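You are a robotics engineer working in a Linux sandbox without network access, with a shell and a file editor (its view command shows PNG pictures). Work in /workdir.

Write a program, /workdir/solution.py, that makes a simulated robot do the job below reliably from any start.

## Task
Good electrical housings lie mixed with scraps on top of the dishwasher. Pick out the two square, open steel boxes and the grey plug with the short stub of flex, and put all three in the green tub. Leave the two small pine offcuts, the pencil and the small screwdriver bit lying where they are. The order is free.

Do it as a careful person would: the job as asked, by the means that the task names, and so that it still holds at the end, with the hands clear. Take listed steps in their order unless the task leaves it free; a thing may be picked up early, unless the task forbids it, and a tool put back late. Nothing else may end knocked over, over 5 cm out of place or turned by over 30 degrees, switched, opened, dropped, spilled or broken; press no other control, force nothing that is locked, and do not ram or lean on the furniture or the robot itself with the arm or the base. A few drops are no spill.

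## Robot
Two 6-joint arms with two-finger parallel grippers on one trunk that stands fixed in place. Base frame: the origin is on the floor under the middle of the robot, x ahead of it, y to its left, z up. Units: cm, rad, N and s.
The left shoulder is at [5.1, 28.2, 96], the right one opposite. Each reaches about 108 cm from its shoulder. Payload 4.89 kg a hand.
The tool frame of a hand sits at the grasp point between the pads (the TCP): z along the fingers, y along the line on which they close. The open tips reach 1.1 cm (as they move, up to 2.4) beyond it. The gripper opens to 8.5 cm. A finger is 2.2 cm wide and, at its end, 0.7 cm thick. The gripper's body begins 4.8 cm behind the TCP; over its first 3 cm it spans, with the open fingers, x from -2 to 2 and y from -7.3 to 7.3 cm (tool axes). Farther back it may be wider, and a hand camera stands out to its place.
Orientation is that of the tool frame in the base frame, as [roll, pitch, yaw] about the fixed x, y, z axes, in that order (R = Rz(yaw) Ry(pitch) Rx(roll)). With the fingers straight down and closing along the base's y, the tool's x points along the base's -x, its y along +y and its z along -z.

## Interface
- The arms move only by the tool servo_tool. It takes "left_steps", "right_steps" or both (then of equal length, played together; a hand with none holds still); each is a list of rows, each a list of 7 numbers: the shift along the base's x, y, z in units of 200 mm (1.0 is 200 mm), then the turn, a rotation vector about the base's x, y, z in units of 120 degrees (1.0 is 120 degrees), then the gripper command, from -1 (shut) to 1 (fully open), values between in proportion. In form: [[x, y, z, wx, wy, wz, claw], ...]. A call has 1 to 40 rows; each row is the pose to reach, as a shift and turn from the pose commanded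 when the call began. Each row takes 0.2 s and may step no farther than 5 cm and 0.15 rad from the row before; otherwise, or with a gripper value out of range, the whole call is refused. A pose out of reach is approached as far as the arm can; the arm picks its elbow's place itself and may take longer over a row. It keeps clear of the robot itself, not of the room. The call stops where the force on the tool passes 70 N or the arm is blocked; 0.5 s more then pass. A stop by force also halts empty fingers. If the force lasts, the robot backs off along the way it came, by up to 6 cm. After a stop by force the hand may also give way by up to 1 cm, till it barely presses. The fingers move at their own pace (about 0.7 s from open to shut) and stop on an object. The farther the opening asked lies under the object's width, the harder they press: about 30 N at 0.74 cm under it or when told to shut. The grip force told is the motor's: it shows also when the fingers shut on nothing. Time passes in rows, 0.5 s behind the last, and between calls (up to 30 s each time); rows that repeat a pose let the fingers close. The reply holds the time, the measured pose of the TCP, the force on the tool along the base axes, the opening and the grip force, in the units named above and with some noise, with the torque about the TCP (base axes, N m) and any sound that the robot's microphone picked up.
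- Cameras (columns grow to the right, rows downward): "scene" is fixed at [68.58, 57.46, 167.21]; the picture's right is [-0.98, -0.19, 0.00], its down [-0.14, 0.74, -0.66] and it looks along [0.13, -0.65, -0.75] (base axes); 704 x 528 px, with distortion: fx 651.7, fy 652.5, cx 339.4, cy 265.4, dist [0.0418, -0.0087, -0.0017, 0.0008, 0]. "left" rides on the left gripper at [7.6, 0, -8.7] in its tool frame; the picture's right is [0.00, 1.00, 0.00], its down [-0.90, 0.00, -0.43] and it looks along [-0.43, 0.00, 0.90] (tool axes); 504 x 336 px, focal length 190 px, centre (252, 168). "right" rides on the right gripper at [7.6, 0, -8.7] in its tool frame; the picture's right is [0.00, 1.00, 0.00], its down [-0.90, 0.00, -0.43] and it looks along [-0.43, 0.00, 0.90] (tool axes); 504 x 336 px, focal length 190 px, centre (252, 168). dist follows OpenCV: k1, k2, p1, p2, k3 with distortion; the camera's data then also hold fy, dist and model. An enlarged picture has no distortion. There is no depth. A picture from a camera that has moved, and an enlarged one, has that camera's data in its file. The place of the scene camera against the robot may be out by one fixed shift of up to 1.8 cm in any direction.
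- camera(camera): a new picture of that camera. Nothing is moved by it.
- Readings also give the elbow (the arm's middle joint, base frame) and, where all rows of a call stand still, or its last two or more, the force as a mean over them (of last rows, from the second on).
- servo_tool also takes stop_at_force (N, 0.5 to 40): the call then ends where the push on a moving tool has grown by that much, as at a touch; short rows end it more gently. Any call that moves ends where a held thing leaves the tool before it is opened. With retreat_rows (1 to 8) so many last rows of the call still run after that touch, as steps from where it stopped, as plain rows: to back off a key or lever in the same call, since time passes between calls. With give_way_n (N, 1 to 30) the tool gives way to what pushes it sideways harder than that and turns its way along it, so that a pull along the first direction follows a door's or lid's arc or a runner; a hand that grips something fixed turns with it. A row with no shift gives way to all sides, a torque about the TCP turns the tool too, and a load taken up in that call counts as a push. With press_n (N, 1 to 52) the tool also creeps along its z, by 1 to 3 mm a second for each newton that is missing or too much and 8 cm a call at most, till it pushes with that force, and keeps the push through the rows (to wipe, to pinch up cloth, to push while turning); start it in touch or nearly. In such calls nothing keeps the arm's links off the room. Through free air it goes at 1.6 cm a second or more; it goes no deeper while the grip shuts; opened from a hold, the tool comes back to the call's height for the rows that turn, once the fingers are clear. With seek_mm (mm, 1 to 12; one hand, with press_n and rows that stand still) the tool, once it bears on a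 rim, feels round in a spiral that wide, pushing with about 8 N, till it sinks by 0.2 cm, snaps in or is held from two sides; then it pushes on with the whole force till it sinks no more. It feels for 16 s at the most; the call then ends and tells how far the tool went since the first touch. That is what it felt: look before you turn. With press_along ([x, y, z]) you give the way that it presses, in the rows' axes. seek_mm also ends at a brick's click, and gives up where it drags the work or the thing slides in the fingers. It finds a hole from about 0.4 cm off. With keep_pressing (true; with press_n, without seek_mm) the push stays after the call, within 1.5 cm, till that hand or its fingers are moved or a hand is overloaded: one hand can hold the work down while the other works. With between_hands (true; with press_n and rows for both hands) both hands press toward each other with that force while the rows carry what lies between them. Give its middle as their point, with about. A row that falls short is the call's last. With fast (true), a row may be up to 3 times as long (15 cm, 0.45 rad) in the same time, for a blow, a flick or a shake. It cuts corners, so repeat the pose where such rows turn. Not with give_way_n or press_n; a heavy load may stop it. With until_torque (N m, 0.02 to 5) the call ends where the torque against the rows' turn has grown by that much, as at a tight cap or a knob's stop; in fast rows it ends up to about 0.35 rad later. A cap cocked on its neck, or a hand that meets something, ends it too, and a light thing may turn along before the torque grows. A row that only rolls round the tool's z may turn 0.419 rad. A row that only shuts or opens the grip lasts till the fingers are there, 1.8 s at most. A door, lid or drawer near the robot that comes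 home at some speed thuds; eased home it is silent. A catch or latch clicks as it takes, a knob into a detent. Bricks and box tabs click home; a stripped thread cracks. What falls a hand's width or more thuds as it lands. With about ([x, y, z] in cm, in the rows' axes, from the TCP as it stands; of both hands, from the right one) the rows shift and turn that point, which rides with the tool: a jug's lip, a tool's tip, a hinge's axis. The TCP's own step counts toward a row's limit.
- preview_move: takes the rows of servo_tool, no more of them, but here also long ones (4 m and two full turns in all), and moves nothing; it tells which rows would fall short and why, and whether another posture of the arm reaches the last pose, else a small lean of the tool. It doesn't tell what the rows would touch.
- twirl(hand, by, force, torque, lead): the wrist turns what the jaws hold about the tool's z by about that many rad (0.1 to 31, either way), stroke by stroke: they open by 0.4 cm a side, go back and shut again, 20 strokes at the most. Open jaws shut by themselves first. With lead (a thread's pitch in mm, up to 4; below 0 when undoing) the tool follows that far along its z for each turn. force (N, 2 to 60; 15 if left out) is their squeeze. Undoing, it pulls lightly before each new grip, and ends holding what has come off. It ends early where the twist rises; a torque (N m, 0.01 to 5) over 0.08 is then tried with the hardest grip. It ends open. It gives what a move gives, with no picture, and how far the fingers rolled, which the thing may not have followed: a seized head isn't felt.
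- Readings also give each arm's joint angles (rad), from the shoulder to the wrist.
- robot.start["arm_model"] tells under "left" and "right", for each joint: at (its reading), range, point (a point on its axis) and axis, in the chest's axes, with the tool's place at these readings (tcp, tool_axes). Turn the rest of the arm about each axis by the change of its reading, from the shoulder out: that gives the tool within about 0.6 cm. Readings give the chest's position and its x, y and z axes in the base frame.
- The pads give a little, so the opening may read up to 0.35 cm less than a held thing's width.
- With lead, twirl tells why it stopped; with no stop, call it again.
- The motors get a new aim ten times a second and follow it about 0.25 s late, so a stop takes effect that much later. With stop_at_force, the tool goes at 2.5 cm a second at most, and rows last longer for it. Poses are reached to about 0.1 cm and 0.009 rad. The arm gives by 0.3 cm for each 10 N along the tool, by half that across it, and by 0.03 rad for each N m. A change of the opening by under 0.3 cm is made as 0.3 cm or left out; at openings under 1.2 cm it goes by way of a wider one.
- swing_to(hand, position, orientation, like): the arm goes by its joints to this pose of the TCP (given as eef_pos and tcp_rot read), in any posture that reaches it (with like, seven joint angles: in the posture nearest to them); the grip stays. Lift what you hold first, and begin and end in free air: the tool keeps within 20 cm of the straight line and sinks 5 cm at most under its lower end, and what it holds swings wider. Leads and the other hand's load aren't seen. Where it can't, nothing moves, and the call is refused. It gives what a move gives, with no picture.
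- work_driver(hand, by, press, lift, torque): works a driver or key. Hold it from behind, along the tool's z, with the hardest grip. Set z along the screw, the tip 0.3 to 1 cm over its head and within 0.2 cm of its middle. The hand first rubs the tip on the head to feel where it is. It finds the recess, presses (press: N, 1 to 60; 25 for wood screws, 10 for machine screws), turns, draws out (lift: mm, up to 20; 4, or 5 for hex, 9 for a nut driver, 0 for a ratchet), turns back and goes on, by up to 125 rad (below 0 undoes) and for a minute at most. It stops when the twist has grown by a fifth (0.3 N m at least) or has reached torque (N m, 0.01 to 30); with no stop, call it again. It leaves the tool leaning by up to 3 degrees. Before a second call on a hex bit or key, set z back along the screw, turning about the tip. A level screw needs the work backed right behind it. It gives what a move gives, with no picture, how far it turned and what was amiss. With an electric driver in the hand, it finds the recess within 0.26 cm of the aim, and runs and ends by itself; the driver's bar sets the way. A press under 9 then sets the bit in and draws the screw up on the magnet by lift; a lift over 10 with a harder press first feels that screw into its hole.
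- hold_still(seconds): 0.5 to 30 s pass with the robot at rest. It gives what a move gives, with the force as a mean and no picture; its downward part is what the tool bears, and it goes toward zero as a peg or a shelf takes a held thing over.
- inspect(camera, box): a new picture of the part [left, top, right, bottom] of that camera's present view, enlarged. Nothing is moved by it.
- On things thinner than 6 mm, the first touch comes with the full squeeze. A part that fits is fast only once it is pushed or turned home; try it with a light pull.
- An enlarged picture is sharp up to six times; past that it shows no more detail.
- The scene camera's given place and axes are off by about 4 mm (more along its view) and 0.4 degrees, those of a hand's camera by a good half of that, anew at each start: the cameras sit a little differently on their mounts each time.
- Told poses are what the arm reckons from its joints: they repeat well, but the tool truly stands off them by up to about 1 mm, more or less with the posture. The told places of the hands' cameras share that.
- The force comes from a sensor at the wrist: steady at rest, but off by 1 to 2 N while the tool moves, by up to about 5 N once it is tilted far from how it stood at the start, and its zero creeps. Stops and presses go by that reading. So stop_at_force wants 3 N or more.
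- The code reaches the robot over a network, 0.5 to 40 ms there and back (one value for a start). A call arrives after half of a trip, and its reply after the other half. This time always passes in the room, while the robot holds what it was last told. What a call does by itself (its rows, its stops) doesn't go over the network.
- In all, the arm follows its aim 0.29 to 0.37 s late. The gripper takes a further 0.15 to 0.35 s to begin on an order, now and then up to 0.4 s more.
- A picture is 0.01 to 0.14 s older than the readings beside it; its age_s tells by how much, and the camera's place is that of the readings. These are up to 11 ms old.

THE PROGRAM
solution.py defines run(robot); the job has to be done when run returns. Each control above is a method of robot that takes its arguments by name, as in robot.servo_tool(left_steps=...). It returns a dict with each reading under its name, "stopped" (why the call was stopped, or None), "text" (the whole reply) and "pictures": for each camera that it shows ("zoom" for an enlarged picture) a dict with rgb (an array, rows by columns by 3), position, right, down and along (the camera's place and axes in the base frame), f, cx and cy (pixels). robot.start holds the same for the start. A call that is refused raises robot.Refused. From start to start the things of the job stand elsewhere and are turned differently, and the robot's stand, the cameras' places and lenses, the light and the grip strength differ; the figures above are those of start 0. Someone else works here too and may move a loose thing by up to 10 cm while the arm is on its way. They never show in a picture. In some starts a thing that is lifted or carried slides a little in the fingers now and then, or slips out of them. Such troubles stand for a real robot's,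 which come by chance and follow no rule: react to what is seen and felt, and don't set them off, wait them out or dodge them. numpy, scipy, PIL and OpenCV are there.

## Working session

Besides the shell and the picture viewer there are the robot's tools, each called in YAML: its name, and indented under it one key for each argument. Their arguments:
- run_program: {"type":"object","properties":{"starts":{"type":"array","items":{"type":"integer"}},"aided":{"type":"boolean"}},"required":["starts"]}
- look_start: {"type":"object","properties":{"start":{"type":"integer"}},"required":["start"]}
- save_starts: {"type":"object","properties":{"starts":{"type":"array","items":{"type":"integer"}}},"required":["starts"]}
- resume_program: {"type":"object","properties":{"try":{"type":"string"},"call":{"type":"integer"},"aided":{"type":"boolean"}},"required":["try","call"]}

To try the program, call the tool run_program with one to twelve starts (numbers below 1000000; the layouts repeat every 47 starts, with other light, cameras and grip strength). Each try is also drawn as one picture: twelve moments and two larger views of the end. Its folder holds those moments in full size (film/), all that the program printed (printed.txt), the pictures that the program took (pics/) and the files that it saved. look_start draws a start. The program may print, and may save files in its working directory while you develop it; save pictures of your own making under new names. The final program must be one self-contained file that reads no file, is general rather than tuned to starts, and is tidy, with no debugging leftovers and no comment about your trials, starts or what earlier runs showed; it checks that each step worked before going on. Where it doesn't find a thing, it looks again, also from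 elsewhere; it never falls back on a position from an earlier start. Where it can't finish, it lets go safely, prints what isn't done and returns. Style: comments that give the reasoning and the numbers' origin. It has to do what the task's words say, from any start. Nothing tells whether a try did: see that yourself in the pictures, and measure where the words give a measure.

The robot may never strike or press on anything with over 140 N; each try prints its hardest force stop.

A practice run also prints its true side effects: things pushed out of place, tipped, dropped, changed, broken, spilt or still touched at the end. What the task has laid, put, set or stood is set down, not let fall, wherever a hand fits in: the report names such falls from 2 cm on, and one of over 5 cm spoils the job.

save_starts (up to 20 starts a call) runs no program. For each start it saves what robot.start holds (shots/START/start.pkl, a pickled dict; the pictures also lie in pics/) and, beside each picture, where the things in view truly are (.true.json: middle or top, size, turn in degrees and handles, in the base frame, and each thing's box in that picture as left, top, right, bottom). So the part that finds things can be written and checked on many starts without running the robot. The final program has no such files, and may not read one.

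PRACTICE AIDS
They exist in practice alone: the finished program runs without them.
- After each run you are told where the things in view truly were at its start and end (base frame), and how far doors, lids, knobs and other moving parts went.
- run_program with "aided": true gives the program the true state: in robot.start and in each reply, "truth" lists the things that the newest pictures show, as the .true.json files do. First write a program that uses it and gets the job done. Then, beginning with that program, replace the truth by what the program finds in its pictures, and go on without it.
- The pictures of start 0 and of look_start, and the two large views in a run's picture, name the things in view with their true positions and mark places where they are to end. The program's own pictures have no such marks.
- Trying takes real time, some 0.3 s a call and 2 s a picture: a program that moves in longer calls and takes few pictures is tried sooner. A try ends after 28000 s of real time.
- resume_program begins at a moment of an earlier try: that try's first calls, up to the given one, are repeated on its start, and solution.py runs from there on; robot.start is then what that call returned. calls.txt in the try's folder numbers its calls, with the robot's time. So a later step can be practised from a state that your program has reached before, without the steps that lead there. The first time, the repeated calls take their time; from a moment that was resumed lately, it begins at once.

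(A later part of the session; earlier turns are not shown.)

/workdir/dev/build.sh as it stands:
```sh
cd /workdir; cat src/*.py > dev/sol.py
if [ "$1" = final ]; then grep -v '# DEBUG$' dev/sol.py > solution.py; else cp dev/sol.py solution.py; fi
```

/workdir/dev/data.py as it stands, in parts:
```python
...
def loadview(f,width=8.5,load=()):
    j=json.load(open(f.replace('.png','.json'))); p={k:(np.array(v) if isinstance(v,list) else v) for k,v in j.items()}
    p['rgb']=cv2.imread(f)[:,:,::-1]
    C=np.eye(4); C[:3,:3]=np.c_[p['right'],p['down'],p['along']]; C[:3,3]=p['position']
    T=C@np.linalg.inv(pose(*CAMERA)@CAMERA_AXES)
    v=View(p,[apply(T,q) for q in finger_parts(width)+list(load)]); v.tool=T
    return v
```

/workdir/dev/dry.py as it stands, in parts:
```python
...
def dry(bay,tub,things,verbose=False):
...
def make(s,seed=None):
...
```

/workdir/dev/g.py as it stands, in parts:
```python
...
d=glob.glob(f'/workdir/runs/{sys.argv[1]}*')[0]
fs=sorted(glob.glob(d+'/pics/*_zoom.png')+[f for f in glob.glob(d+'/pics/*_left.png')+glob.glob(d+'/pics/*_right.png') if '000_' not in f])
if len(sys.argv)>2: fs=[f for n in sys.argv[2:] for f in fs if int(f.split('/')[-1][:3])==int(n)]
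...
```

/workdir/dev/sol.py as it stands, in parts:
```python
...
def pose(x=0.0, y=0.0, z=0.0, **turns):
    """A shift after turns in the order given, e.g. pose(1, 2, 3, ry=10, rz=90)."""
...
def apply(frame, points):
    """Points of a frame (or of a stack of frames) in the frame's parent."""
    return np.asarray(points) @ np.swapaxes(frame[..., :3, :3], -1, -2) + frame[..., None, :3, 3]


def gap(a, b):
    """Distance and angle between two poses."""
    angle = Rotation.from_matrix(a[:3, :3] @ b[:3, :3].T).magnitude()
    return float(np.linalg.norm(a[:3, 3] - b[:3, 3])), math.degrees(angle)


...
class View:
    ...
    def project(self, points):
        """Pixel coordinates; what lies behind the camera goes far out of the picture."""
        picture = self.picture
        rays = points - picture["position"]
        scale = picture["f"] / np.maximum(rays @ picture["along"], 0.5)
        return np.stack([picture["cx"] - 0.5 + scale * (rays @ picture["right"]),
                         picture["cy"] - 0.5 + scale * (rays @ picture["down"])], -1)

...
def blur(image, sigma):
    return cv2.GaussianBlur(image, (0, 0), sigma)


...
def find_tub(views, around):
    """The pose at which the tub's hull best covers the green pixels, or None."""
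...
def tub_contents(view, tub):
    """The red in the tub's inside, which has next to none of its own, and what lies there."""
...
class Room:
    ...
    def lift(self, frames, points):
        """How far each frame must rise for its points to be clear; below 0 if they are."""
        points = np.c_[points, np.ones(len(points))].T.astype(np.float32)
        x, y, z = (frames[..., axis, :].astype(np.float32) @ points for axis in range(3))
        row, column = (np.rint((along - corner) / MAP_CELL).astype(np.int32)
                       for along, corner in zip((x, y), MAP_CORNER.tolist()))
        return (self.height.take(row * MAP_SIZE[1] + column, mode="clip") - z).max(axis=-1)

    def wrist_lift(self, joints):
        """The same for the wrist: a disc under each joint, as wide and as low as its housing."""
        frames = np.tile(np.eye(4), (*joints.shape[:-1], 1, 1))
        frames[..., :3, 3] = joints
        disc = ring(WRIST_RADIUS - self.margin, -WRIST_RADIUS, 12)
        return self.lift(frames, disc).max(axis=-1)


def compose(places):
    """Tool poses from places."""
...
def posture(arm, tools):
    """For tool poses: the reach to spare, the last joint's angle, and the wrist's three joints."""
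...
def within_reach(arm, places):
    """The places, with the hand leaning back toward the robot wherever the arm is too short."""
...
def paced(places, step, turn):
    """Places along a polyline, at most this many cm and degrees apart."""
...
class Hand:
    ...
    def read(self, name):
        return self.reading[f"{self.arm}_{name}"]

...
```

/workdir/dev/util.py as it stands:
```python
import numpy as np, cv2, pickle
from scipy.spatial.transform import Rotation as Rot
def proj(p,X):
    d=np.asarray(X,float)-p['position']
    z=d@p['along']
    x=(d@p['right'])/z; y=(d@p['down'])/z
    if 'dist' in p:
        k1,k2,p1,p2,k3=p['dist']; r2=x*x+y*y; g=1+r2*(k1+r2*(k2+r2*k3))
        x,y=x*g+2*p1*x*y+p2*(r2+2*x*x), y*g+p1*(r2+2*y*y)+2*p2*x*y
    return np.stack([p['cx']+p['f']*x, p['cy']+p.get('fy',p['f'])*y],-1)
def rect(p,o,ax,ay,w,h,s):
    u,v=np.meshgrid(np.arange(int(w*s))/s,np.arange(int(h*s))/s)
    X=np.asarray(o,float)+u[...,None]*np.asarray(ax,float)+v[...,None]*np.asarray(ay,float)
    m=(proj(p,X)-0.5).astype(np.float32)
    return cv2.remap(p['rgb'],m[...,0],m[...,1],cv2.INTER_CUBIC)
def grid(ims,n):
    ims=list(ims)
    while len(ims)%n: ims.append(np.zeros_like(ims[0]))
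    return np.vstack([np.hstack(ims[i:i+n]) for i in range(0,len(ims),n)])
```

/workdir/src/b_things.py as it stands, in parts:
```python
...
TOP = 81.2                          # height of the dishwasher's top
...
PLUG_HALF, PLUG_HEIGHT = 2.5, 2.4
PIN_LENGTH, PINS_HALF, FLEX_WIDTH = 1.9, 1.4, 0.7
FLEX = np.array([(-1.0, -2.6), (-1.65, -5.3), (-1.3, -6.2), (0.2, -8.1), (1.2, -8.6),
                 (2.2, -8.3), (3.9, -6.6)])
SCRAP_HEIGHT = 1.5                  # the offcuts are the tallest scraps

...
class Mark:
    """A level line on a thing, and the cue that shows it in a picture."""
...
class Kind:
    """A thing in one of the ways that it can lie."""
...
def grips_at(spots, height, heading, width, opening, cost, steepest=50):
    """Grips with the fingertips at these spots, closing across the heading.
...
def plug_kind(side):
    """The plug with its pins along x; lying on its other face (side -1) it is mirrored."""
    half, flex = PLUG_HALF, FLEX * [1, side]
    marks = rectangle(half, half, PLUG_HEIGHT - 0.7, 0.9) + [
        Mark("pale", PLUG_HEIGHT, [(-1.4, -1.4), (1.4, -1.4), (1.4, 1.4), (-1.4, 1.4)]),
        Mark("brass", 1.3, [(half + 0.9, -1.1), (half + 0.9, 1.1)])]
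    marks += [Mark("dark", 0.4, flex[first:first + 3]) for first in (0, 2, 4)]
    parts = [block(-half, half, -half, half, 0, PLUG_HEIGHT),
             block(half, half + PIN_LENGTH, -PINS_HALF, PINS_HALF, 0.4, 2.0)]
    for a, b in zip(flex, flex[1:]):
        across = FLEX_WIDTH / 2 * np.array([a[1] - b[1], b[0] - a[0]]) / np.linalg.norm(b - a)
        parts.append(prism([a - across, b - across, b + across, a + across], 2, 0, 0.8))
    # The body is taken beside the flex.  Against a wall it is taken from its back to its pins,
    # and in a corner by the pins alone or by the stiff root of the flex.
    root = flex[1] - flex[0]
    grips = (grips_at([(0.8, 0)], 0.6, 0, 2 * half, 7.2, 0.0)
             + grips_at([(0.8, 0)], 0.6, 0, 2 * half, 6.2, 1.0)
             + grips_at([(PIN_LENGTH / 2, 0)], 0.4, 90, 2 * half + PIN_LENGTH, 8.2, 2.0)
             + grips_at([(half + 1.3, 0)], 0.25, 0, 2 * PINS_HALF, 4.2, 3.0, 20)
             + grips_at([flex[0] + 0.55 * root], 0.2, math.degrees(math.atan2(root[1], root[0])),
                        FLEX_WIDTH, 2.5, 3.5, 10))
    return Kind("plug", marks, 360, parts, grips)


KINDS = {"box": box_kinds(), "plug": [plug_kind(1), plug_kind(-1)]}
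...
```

View /workdir/dev/v.png

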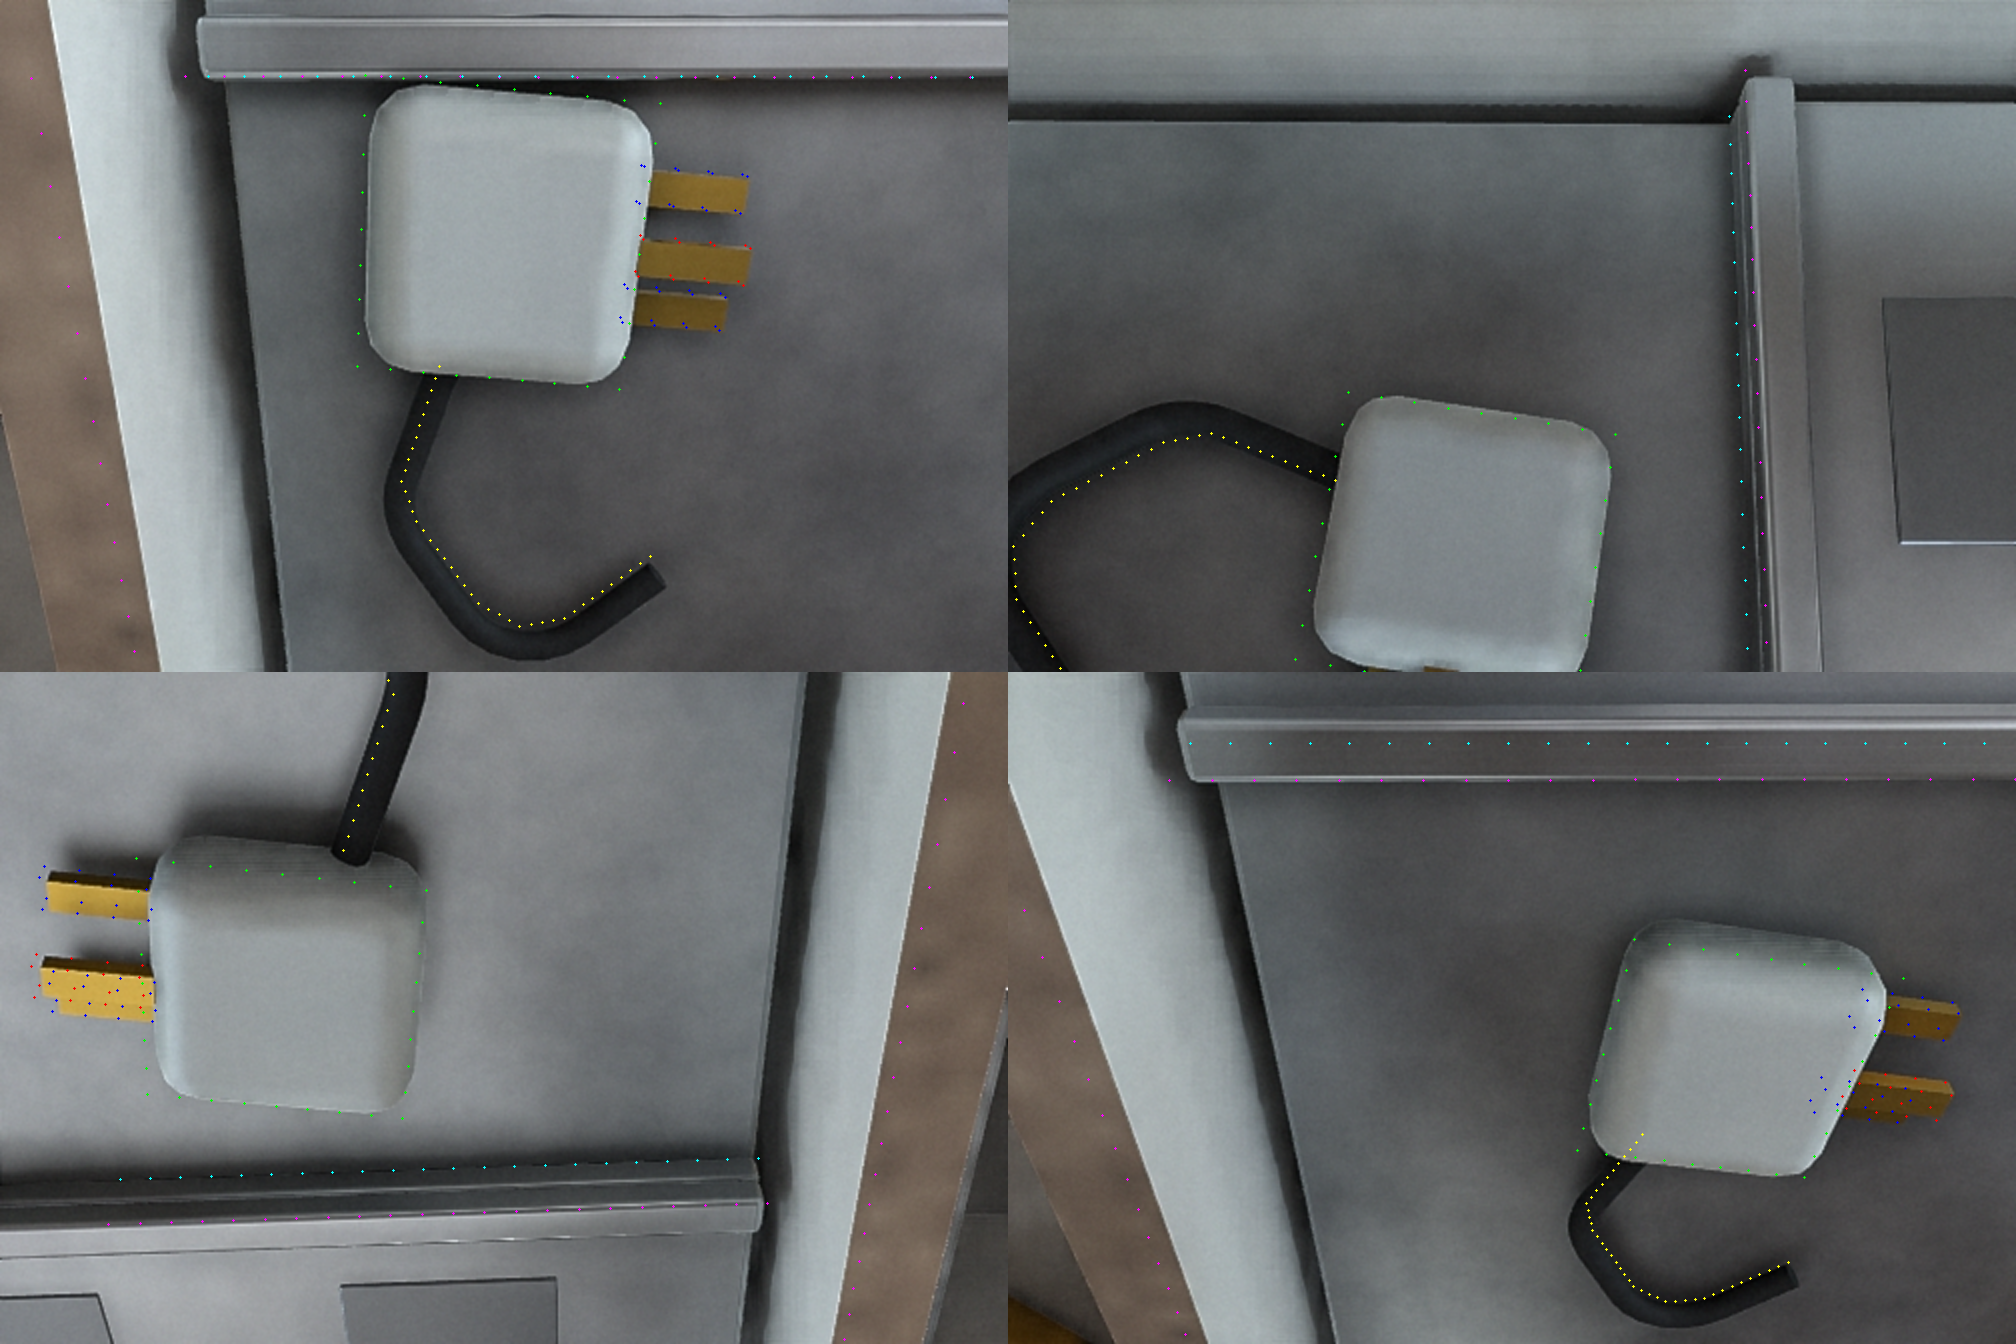

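```bash
cd /workdir/dev; cat > q5.py <<'E'
from data import *
from util import grid
after=pose(75.7,-20.5,TOP,rz=81)@pose(-.95,3.55); before=pose(72.8,-24.5,TOP,rz=85)@pose(-.95,3.55)
k=KINDS['plug'][0]; body=Kind('plug',k.marks[:6],360,k.parts,[])
D=[]
for n,T in ((16,before),(19,after),(23,after),(28,after),(32,after)):
    v=loadview(f'../runs/014_start5/pics/{n:03d}_zoom.png'); D.append((v,T))
F=[blur(v.log.mean(2),4) for v,T in D]; F=[f-blur(f,25) for f in F]
def pts(p):
    c=np.c_[p[:14].reshape(7,2),np.linspace(p[14],p[15],7)]
    return np.vstack([np.linspace(a,b,6) for a,b in zip(c,c[1:])])
def cost(p):
    t=0
    for (v,T),f in zip(D,F):
        px=v.project(apply(T,pts(p))); t+=ndimage.map_coordinates(f,px[:,::-1].T,order=1,cval=-.3).sum()
    return t+3*((p[:14]-FLEX.ravel())**2).sum()+100*(p[1]+2.7)**2
for z in (.4,.8,1.2,1.6):
    r=optimize.minimize(cost,np.r_[FLEX.ravel(),z,z],method='Powell'); print(round(r.fun,1),np.round(r.x,2).tolist())
ims=[]
for v,T in D:
    im=v.picture['rgb'][:,:,::-1].copy()
    for p in v.project(apply(T,pts(r.x))): cv2.circle(im,tuple(int(x) for x in p+.5),1,(0,255,255),-1)
    ims.append(im)
cv2.imwrite('v.png',grid(ims,3))
E
python q5.py
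```

```text
-71.9 [-1.1, -2.73, -1.77, -5.1, -1.81, -5.81, -0.22, -8.3, 1.56, -8.62, 2.41, -8.33, 3.88, -6.95, 0.85, 0.31]
-71.6 [-1.1, -2.73, -1.77, -5.11, -1.77, -5.85, -0.2, -8.21, 1.5, -8.49, 2.3, -8.12, 3.76, -6.74, 0.8, 0.77]
-71.2 [-1.1, -2.73, -1.77, -5.1, -1.76, -5.86, -0.16, -8.21, 1.63, -8.35, 2.26, -8.15, 3.72, -6.69, 0.8, 0.86]
-71.5 [-1.09, -2.73, -1.78, -5.1, -1.79, -5.84, -0.2, -8.21, 1.57, -8.52, 2.38, -8.03, 3.76, -6.75, 0.74, 0.77]
```

View /workdir/dev/v.png

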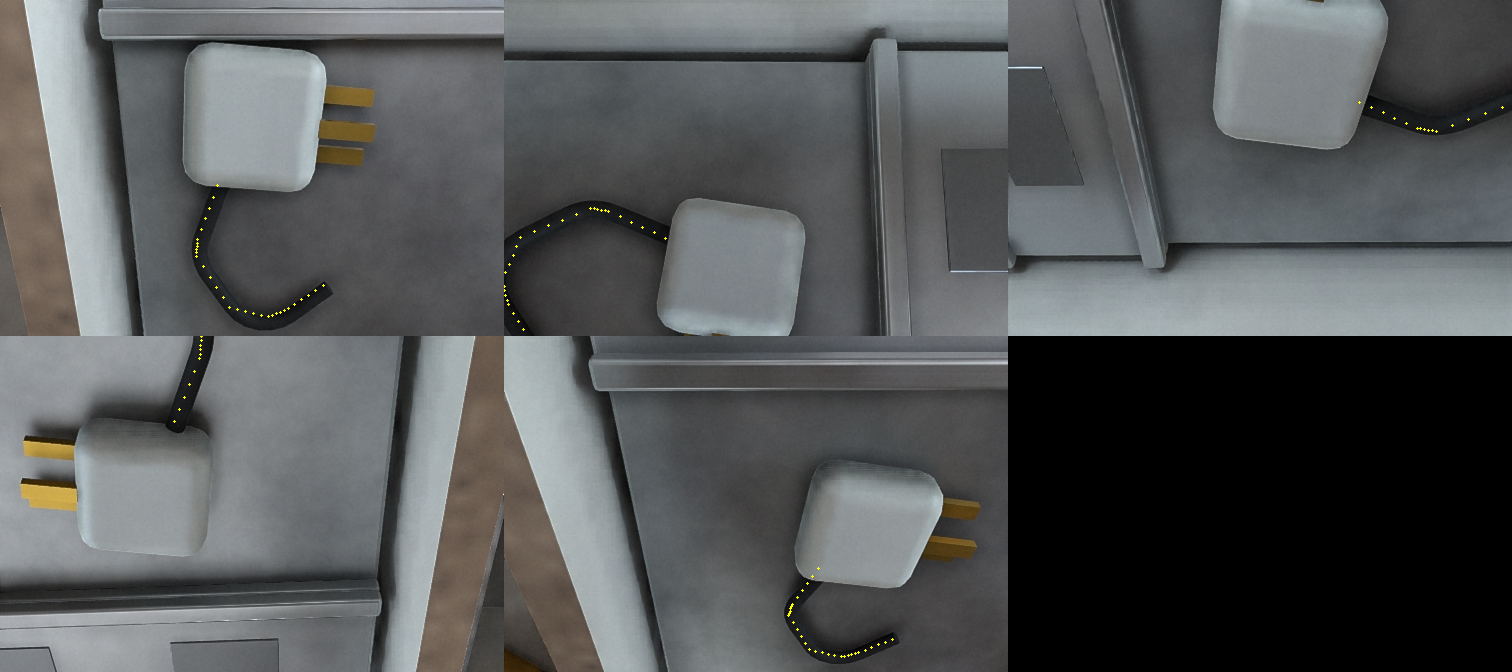

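```bash
cd /workdir; python - <<'E'
p='src/b_things.py'; s=open(p).read()
a=s.index('FLEX = np.array'); b=s.index('SCRAP_HEIGHT')
s=s[:a]+'''FLEX = np.array([(-1.1, -2.6), (-1.8, -5.1), (-1.6, -6.0), (-0.1, -8.2), (1.4, -8.55),
                 (2.3, -8.2), (3.8, -6.8)])
'''+s[b:]
s=s.replace("PIN_LENGTH, PINS_HALF, FLEX_WIDTH = 1.9, 1.4, 0.7","PIN_LENGTH, PIN_WIDTH, PINS_HALF, FLEX_WIDTH = 1.9, 0.65, 1.4, 0.7")
s=s.replace('Mark("dark", 0.4,','Mark("dark", 0.6,').replace("2, 0, 0.8))","2, 0, 1.1))")
a=s.index('    # The body is taken beside'); b=s.index('    return Kind("plug"')
s=s[:a]+'''    # The body is taken beside the flex.  Against a wall it is taken from its back to its pins,
    # and in a corner by the pins or by the stiff root of the flex.
    root, pins = flex[1] - flex[0], [(half + 1.3, 0)]
    grips = (grips_at([(0.8, 0)], 0.6, 0, 2 * half, 7.2, 0.0)
             + grips_at([(0.8, 0)], 0.6, 0, 2 * half, 6.2, 1.0)
             + grips_at([(PIN_LENGTH / 2, 0)], 0.4, 90, 2 * half + PIN_LENGTH, 8.2, 2.0)
             + grips_at(pins, 0.25, 0, 2 * PINS_HALF, 4.2, 3.0, 20)
             + grips_at([flex[0] + 0.6 * root], 0.2, math.degrees(math.atan2(root[1], root[0])),
                        FLEX_WIDTH, 2.3, 3.5, 10))
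    if side == 1:       # the earth pin then stands free, 0.8 cm above the other two
        grips += grips_at(pins, 1.1, 0, PIN_WIDTH, 1.8, 4.0, 20)
'''+s[b:]
open(p,'w').write(s)
E
bash dev/build.sh; cd dev; sed -i 's/or w>1:/or 1<w<50:/' dry.py
export OMP_NUM_THREADS=1; python dry.py 5 16 $(for s in $(seq 0 19); do echo $s:1$s $s:2$s; done) > d1.txt 2>&1 & python dry.py $(for s in $(seq 0 19); do echo $s:3$s $s:4$s; done) > d2.txt 2>&1; wait; head -2 d1.txt; cat d1.txt d2.txt | grep -c ^ok; cat d1.txt d2.txt | grep '<\|hit\|reach\|Error' | cut -c1-330
```

```text
ok   5 tub 89,13  l0.0 [b -0.0] r0.0 l0.0 [b 2.7] r4.0 l0.0 [p 3.5]  7s
ok   16 tub 100,17  l0.0 [b -0.0] r3.0 l0.0 [b 2.5] l4.0 l0.0 [p 3.5]  7s
81
ok   0:10 tub 98,17  l0.5 [b 0.4] r0.5 l0.0 [b 3.3] r3.5 l0.0 [p 3.6] [('hit', 0.1, -17.6, [81.0, 4.0, 84.0]), ('hit', 0.1, -17.6, [81.0, 4.0, 84.0]), ('hit', 0.1, -17.6, [81.0, 4.0, 84.0])] 7s
FAIL 11:211 tub 88,4 99,14 102,-23 80,-21 <no hand can grip the box> <no hand can grip the box> <no hand can grip the box> r2.0 l0.0 [b -0.0] <no hand can grip the box> <no hand can grip the box> <no hand can grip the box> l1.0 [p 2.7] <no hand can grip the box> <no hand can grip the box>  15s
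ok   13:113 tub 100,10  l0.0 [b -0.0] l1.5 <there is no clear way for the hand> l0.0 [b 2.3] l0.5 [p 3.5]  9s
```

```bash
cd /workdir/dev; cat > q6.py <<'E'
from dry import *
np.set_printoptions(suppress=True,linewidth=200)
old=sol.route
def r(arm,start,goal,points,room):
    try: return old(arm,start,goal,points,room)
    except Setback:
        print('start',start.round(),'goal',goal.round())
        pl=paced([start,goal],3,12); W=within_reach(arm,pl); T=compose(W); sp,tw,j=posture(arm,T)
        print(np.c_[W.round(),sp.round(),room.lift(T,points).round(),room.wrist_lift(j).round(),j[:,0].round(),j[:,1].round()]); raise
sol.route=r
bay,tub,things=make(13,113); print(bay[:2,3]); print(dry(bay,tub,things))
bay,tub,things=make(11,211); print(bay[:2,3],tub.round(2),things[0].pose.round(2))
E
OMP_NUM_THREADS=1 python q6.py
```

```text
[66.5 -1.5]
([], 'l0.0 [b -0.0] l1.5 <there is no clear way for the hand> l0.0 [b 2.3] l0.5 [p 3.5]', [], 976)
[71.5 -6.5] [[ 0.3  -0.95  0.   88.1 ]
 [ 0.95  0.3   0.    4.15]
 [ 0.    0.    1.   81.2 ]
 [ 0.    0.    0.    1.  ]] [[-0.94 -0.34  0.   98.91]
 [ 0.34 -0.94  0.   14.46]
 [ 0.    0.    1.   81.2 ]
 [ 0.    0.    0.    1.  ]]
```

```bash
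cd /workdir/dev; sed -i "s/raise$/raise/; s/print('start',start.round(),'goal',goal.round())/print('start',start.round(),'goal',goal.round(),file=sys.stderr)/; s/j\[:,1\].round()\]); raise/j[:,1].round()],file=sys.stderr); raise/" q6.py; OMP_NUM_THREADS=1 python q6.py 2>&1 | head -40
```

```text
start [ 84. -19.  87. -15. -26. -29.] goal [ 102.    9.  106.  -41.  -28. -121.]
[[  84.  -19.   87.  -15.  -26.  -29.    3.    0.  -13.   73.    2.  103.   66.   -9.  103.]
 [  86.  -17.   89.  -17.  -26.  -36.    3.   -1.   -2.   74.    5.  104.   68.   -7.  104.]
 [  87.  -15.   90.  -19.  -27.  -43.    4.   -2.   -3.   75.    8.  105.   69.   -4.  105.]
 [  88.  -13.   92.  -21.  -27.  -50.    4.    1.   -4.   76.   11.  106.   70.   -1.  106.]
 [  90.  -11.   93.  -23.  -27.  -57.    4.    3.   -5.   76.   14.  107.   71.    1.  107.]
 [  91.   -9.   95.  -25.  -27.  -64.    4.    2.   -6.   77.   17.  108.   73.    4.  108.]
 [  93.   -6.   96.  -27.  -27.  -71.    4.    5.   -7.   78.   19.  109.   74.    7.  109.]
 [  94.   -4.   97.  -29.  -27.  -79.    4.    4.   -8.   79.   22.  110.   75.    9.  110.]
 [  95.   -2.   99.  -31.  -28.  -86.    4.    4.   -9.   80.   25.  111.   77.   12.  111.]
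 [  97.    0.  100.  -33.  -28.  -93.    3.    2.  -10.   81.   27.  112.   78.   14.  112.]
 [  98.    2.  102.  -35.  -28. -100.    3.    1.  -11.   82.   30.  113.   80.   17.  113.]
 [ 100.    5.  103.  -37.  -28. -107.    2.   -0.  -11.   83.   33.  114.   81.   19.  114.]
 [ 101.    7.  105.  -39.  -28. -114.    1.   -1.  -12.   83.   35.  115.   82.   22.  115.]
 [ 102.    9.  106.  -41.  -28. -121.    0.   -2.  122.   84.   38.  116.   84.   24.  116.]]
[66.5 -1.5]
([], 'l0.0 [b -0.0] l1.5 <there is no clear way for the hand> l0.0 [b 2.3] l0.5 [p 3.5]', [], 976)
[71.5 -6.5] [[ 0.3  -0.95  0.   88.1 ]
 [ 0.95  0.3   0.    4.15]
 [ 0.    0.    1.   81.2 ]
 [ 0.    0.    0.    1.  ]] [[-0.94 -0.34  0.   98.91]
 [ 0.34 -0.94  0.   14.46]
 [ 0.    0.    1.   81.2 ]
 [ 0.    0.    0.    1.  ]]
```

```bash
cd /workdir/dev; cat > q7.py <<'E'
from p1 import *
from util import grid
ims=[]
for d in sorted(glob.glob('../runs/013_start[12346]')):
    row=[]
    for f in sorted(glob.glob(d+'/pics/*_zoom.png')):
        v=loadview(f)
        if v.green.mean()>.2 and v.picture['position'][2]>112:
            tub=find_tub([v],pose(*(v.picture['position'][:2]+[3,0]),TOP))
            if tub is None or np.hypot(*(tub[:2,3]-v.picture['position'][:2]))>17 or abs(v.project(apply(tub,[(0,0,14.5)]))[0]-[252,168]).max()>70: continue
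            if row and gap(tub,row[-1][2])[1]>90: tub=tub@pose(rz=180)
            row.append((f,v,tub))
    prev=None; R=[]
    for f,v,tub in row:
        ins,_=tub_contents(v,tub)
        if prev is not None:
            df=ins-prev; print(f[8:18],f[-12:-9],[(round((df>t).sum()/25,1),round((df<-t).sum()/25,1)) for t in (.2,.3)],np.round(np.median(df),2))
        prev=ins; im=np.clip((v.picture['rgb'][:,:,::-1]/255.)**.6*255,0,255).astype(np.uint8).copy(); cv2.putText(im,d[-1]+' '+f[-12:-9],(4,16),0,.6,(0,255,255),2); R.append(im)
    ims+=(R[-4:]+[R[0]*0]*4)[:4]
g=grid(ims,4); g=cv2.resize(g,None,fx=1600/g.shape[1],fy=1600/g.shape[1],interpolation=cv2.INTER_AREA); cv2.imwrite('v.png',g)
E
OMP_NUM_THREADS=1 python q7.py
```

```text
Traceback (most recent call last):
  File "/workdir/dev/q7.py", line 19, in <module>
    ims+=(R[-4:]+[R[0]*0]*4)[:4]
                  ~^^^
IndexError: list index out of range
```

View /workdir/dev/v.png

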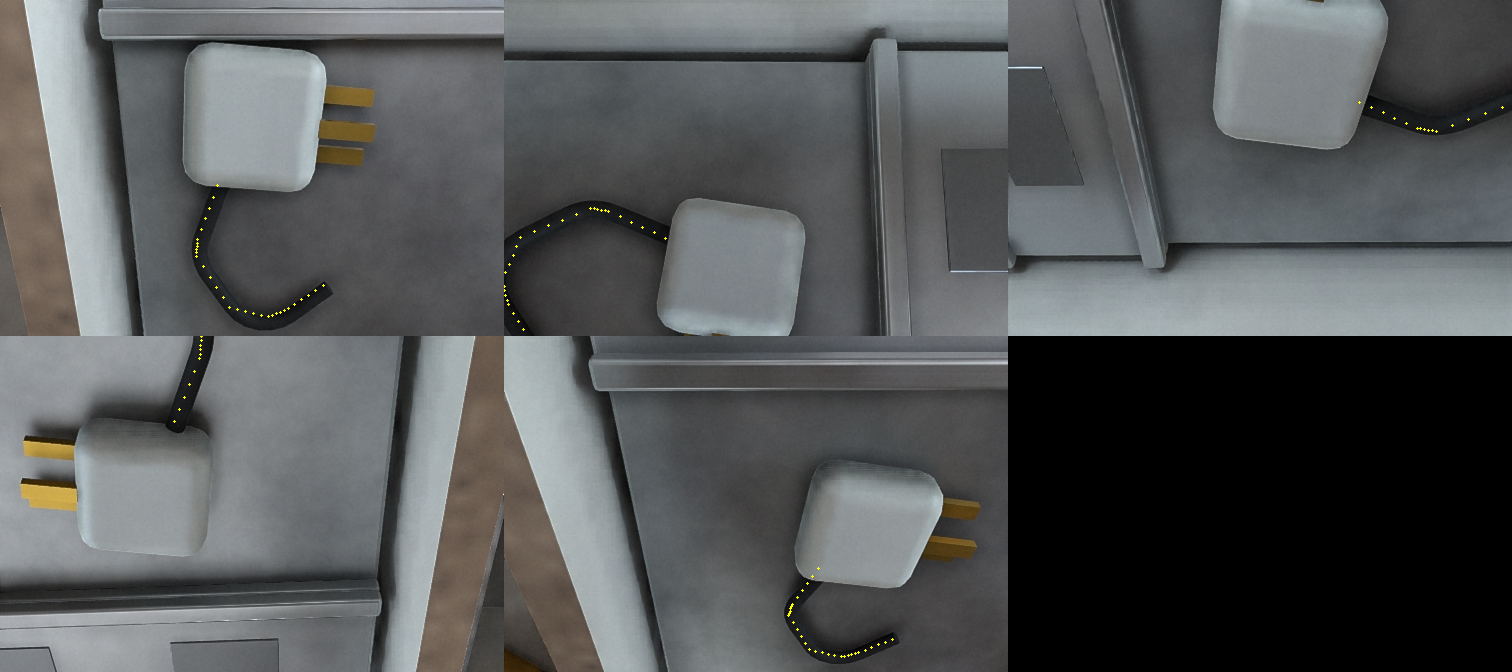

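```bash
cd /workdir/dev; sed -i 's/v.green.mean()>.2 and v.picture\[.position.\]\[2\]>112/v.green.mean()>.1 and v.picture["position"][2]>112 and v.picture["f"]>200/' q7.py; python - <<'E'
from data import *
for f in sorted(glob.glob('../runs/013_start2/pics/*_zoom.png')):
    v=loadview(f); print(f[-12:],v.green.mean().round(2),v.picture['position'].round(),round(v.picture['f']))
E
OMP_NUM_THREADS=1 python q7.py
```

```text
002_zoom.png 0.04 [ 64. -17. 124.] 285
004_zoom.png 0.12 [ 78. -14. 118.] 285
008_zoom.png 0.03 [ 64.  17. 124.] 285
010_zoom.png 0.11 [ 78.  14. 118.] 285
013_zoom.png 0.18 [ 98.  17. 114.] 190
016_zoom.png 0.03 [ 73.  16. 104.] 339
036_zoom.png 0.16 [ 98.  16. 114.] 190
040_zoom.png 0.0 [ 85. -13. 101.] 338
057_zoom.png 0.01 [ 67.  18. 104.] 339
074_zoom.png 0.11 [100.  16. 114.] 196
077_zoom.png 0.0 [ 67. -19. 103.] 326
093_zoom.png 0.12 [ 99.  16. 114.] 192
096_zoom.png 0.03 [ 64. -17. 124.] 285
098_zoom.png 0.11 [ 78. -14. 118.] 285
102_zoom.png 0.03 [ 64.  17. 124.] 285
104_zoom.png 0.1 [ 78.  14. 118.] 285
013_start1 030 [(np.float64(18.0), np.float64(23.1)), (np.float64(6.3), np.float64(21.2))] 0.06
013_start1 094 [(np.float64(76.0), np.float64(1.4)), (np.float64(71.4), np.float64(0.1))] 0.08
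013_start1 142 [(np.float64(34.9), np.float64(20.5)), (np.float64(30.4), np.float64(7.4))] -0.06Traceback (most recent call last):
  File "/workdir/dev/q7.py", line 19, in <module>
    ims+=(R[-4:]+[R[0]*0]*4)[:4]
                  ~^^^
IndexError: list index out of range
```

```bash
cd /workdir/dev; sed -i 's/v.green.mean()>.1 and v.picture\["position"\]\[2\]>112 and v.picture\["f"\]>200/v.green.mean()>.05 and v.picture["position"][2]>112 and v.picture["f"]<280/; s/(round((df>t).sum()\/25,1),round((df<-t).sum()\/25,1))/(int((df>t).sum()\/25),int((df<-t).sum()\/25))/' q7.py; OMP_NUM_THREADS=1 python q7.py
```

```text
013_start2 036 [(70, 0), (60, 0)] 0.03
013_start2 074 [(44, 6), (26, 4)] 0.05
013_start2 093 [(7, 41), (4, 24)] -0.06Traceback (most recent call last):
  File "/workdir/dev/q7.py", line 19, in <module>
    ims+=(R[-4:]+[R[0]*0]*4)[:4]
                  ~^^^
IndexError: list index out of range
```

View /workdir/dev/v.png

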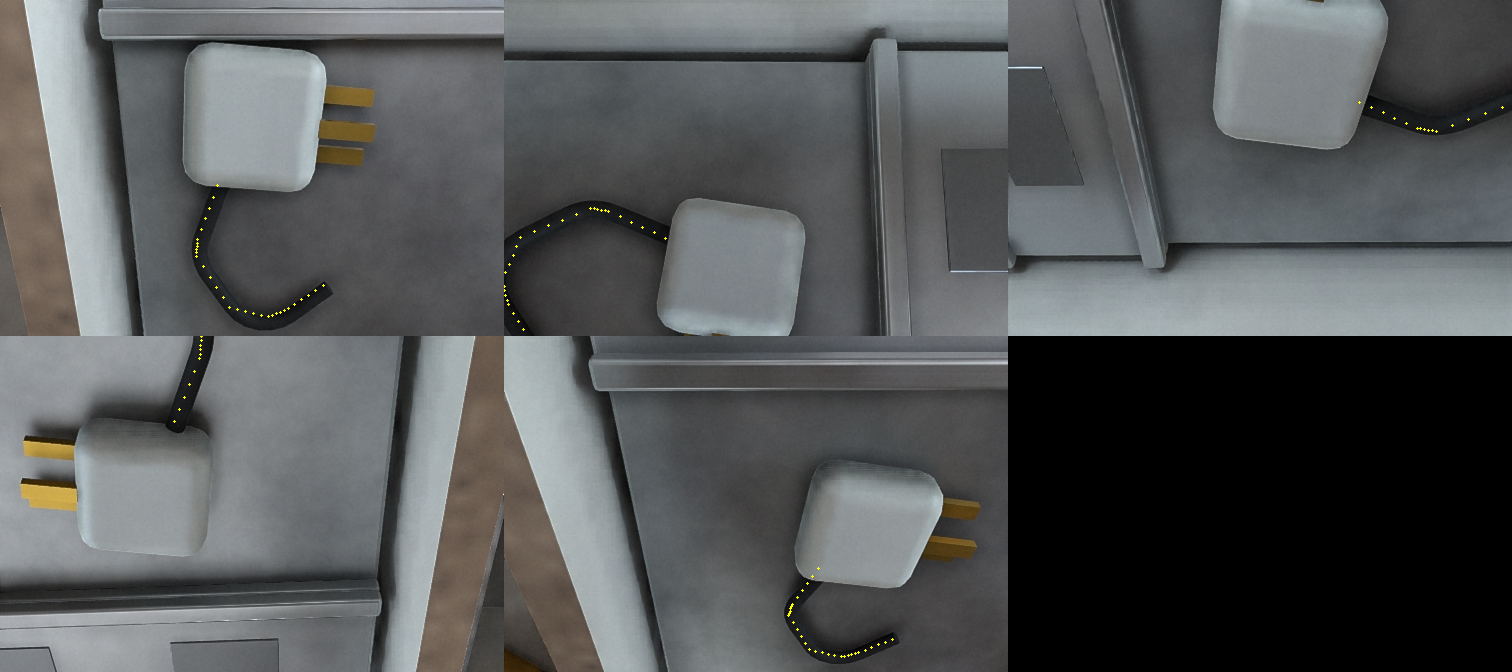

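```bash
cd /workdir/dev; sed -i 's/v.picture\["f"\]<280/abs(v.picture["f"]-285)>.5/; s/ or abs(v.project(apply(tub,\[(0,0,14.5)\]))\[0\]-\[252,168\]).max()>70//' q7.py; OMP_NUM_THREADS=1 python q7.py
```

```text
013_start1 053 [(74, 1), (64, 0)] 0.12
013_start1 074 [(57, 0), (32, 0)] 0.05
013_start1 131 [(42, 13), (37, 3)] -0.03
013_start2 036 [(70, 0), (60, 0)] 0.03
013_start2 074 [(44, 6), (26, 4)] 0.05
013_start2 093 [(7, 41), (4, 24)] -0.06
013_start3 034 [(69, 2), (60, 0)] 0.1
013_start3 073 [(27, 25), (17, 15)] -0.01
013_start3 090 [(59, 18), (50, 13)] 0.07
013_start4 080 [(69, 0), (58, 0)] 0.05
013_start4 119 [(39, 2), (23, 0)] 0.05
013_start6 039 [(56, 4), (46, 0)] 0.01
013_start6 072 [(42, 43), (31, 36)] -0.01
013_start6 086 [(96, 13), (81, 10)] 0.22
013_start6 107 [(0, 39), (0, 24)] -0.06
```

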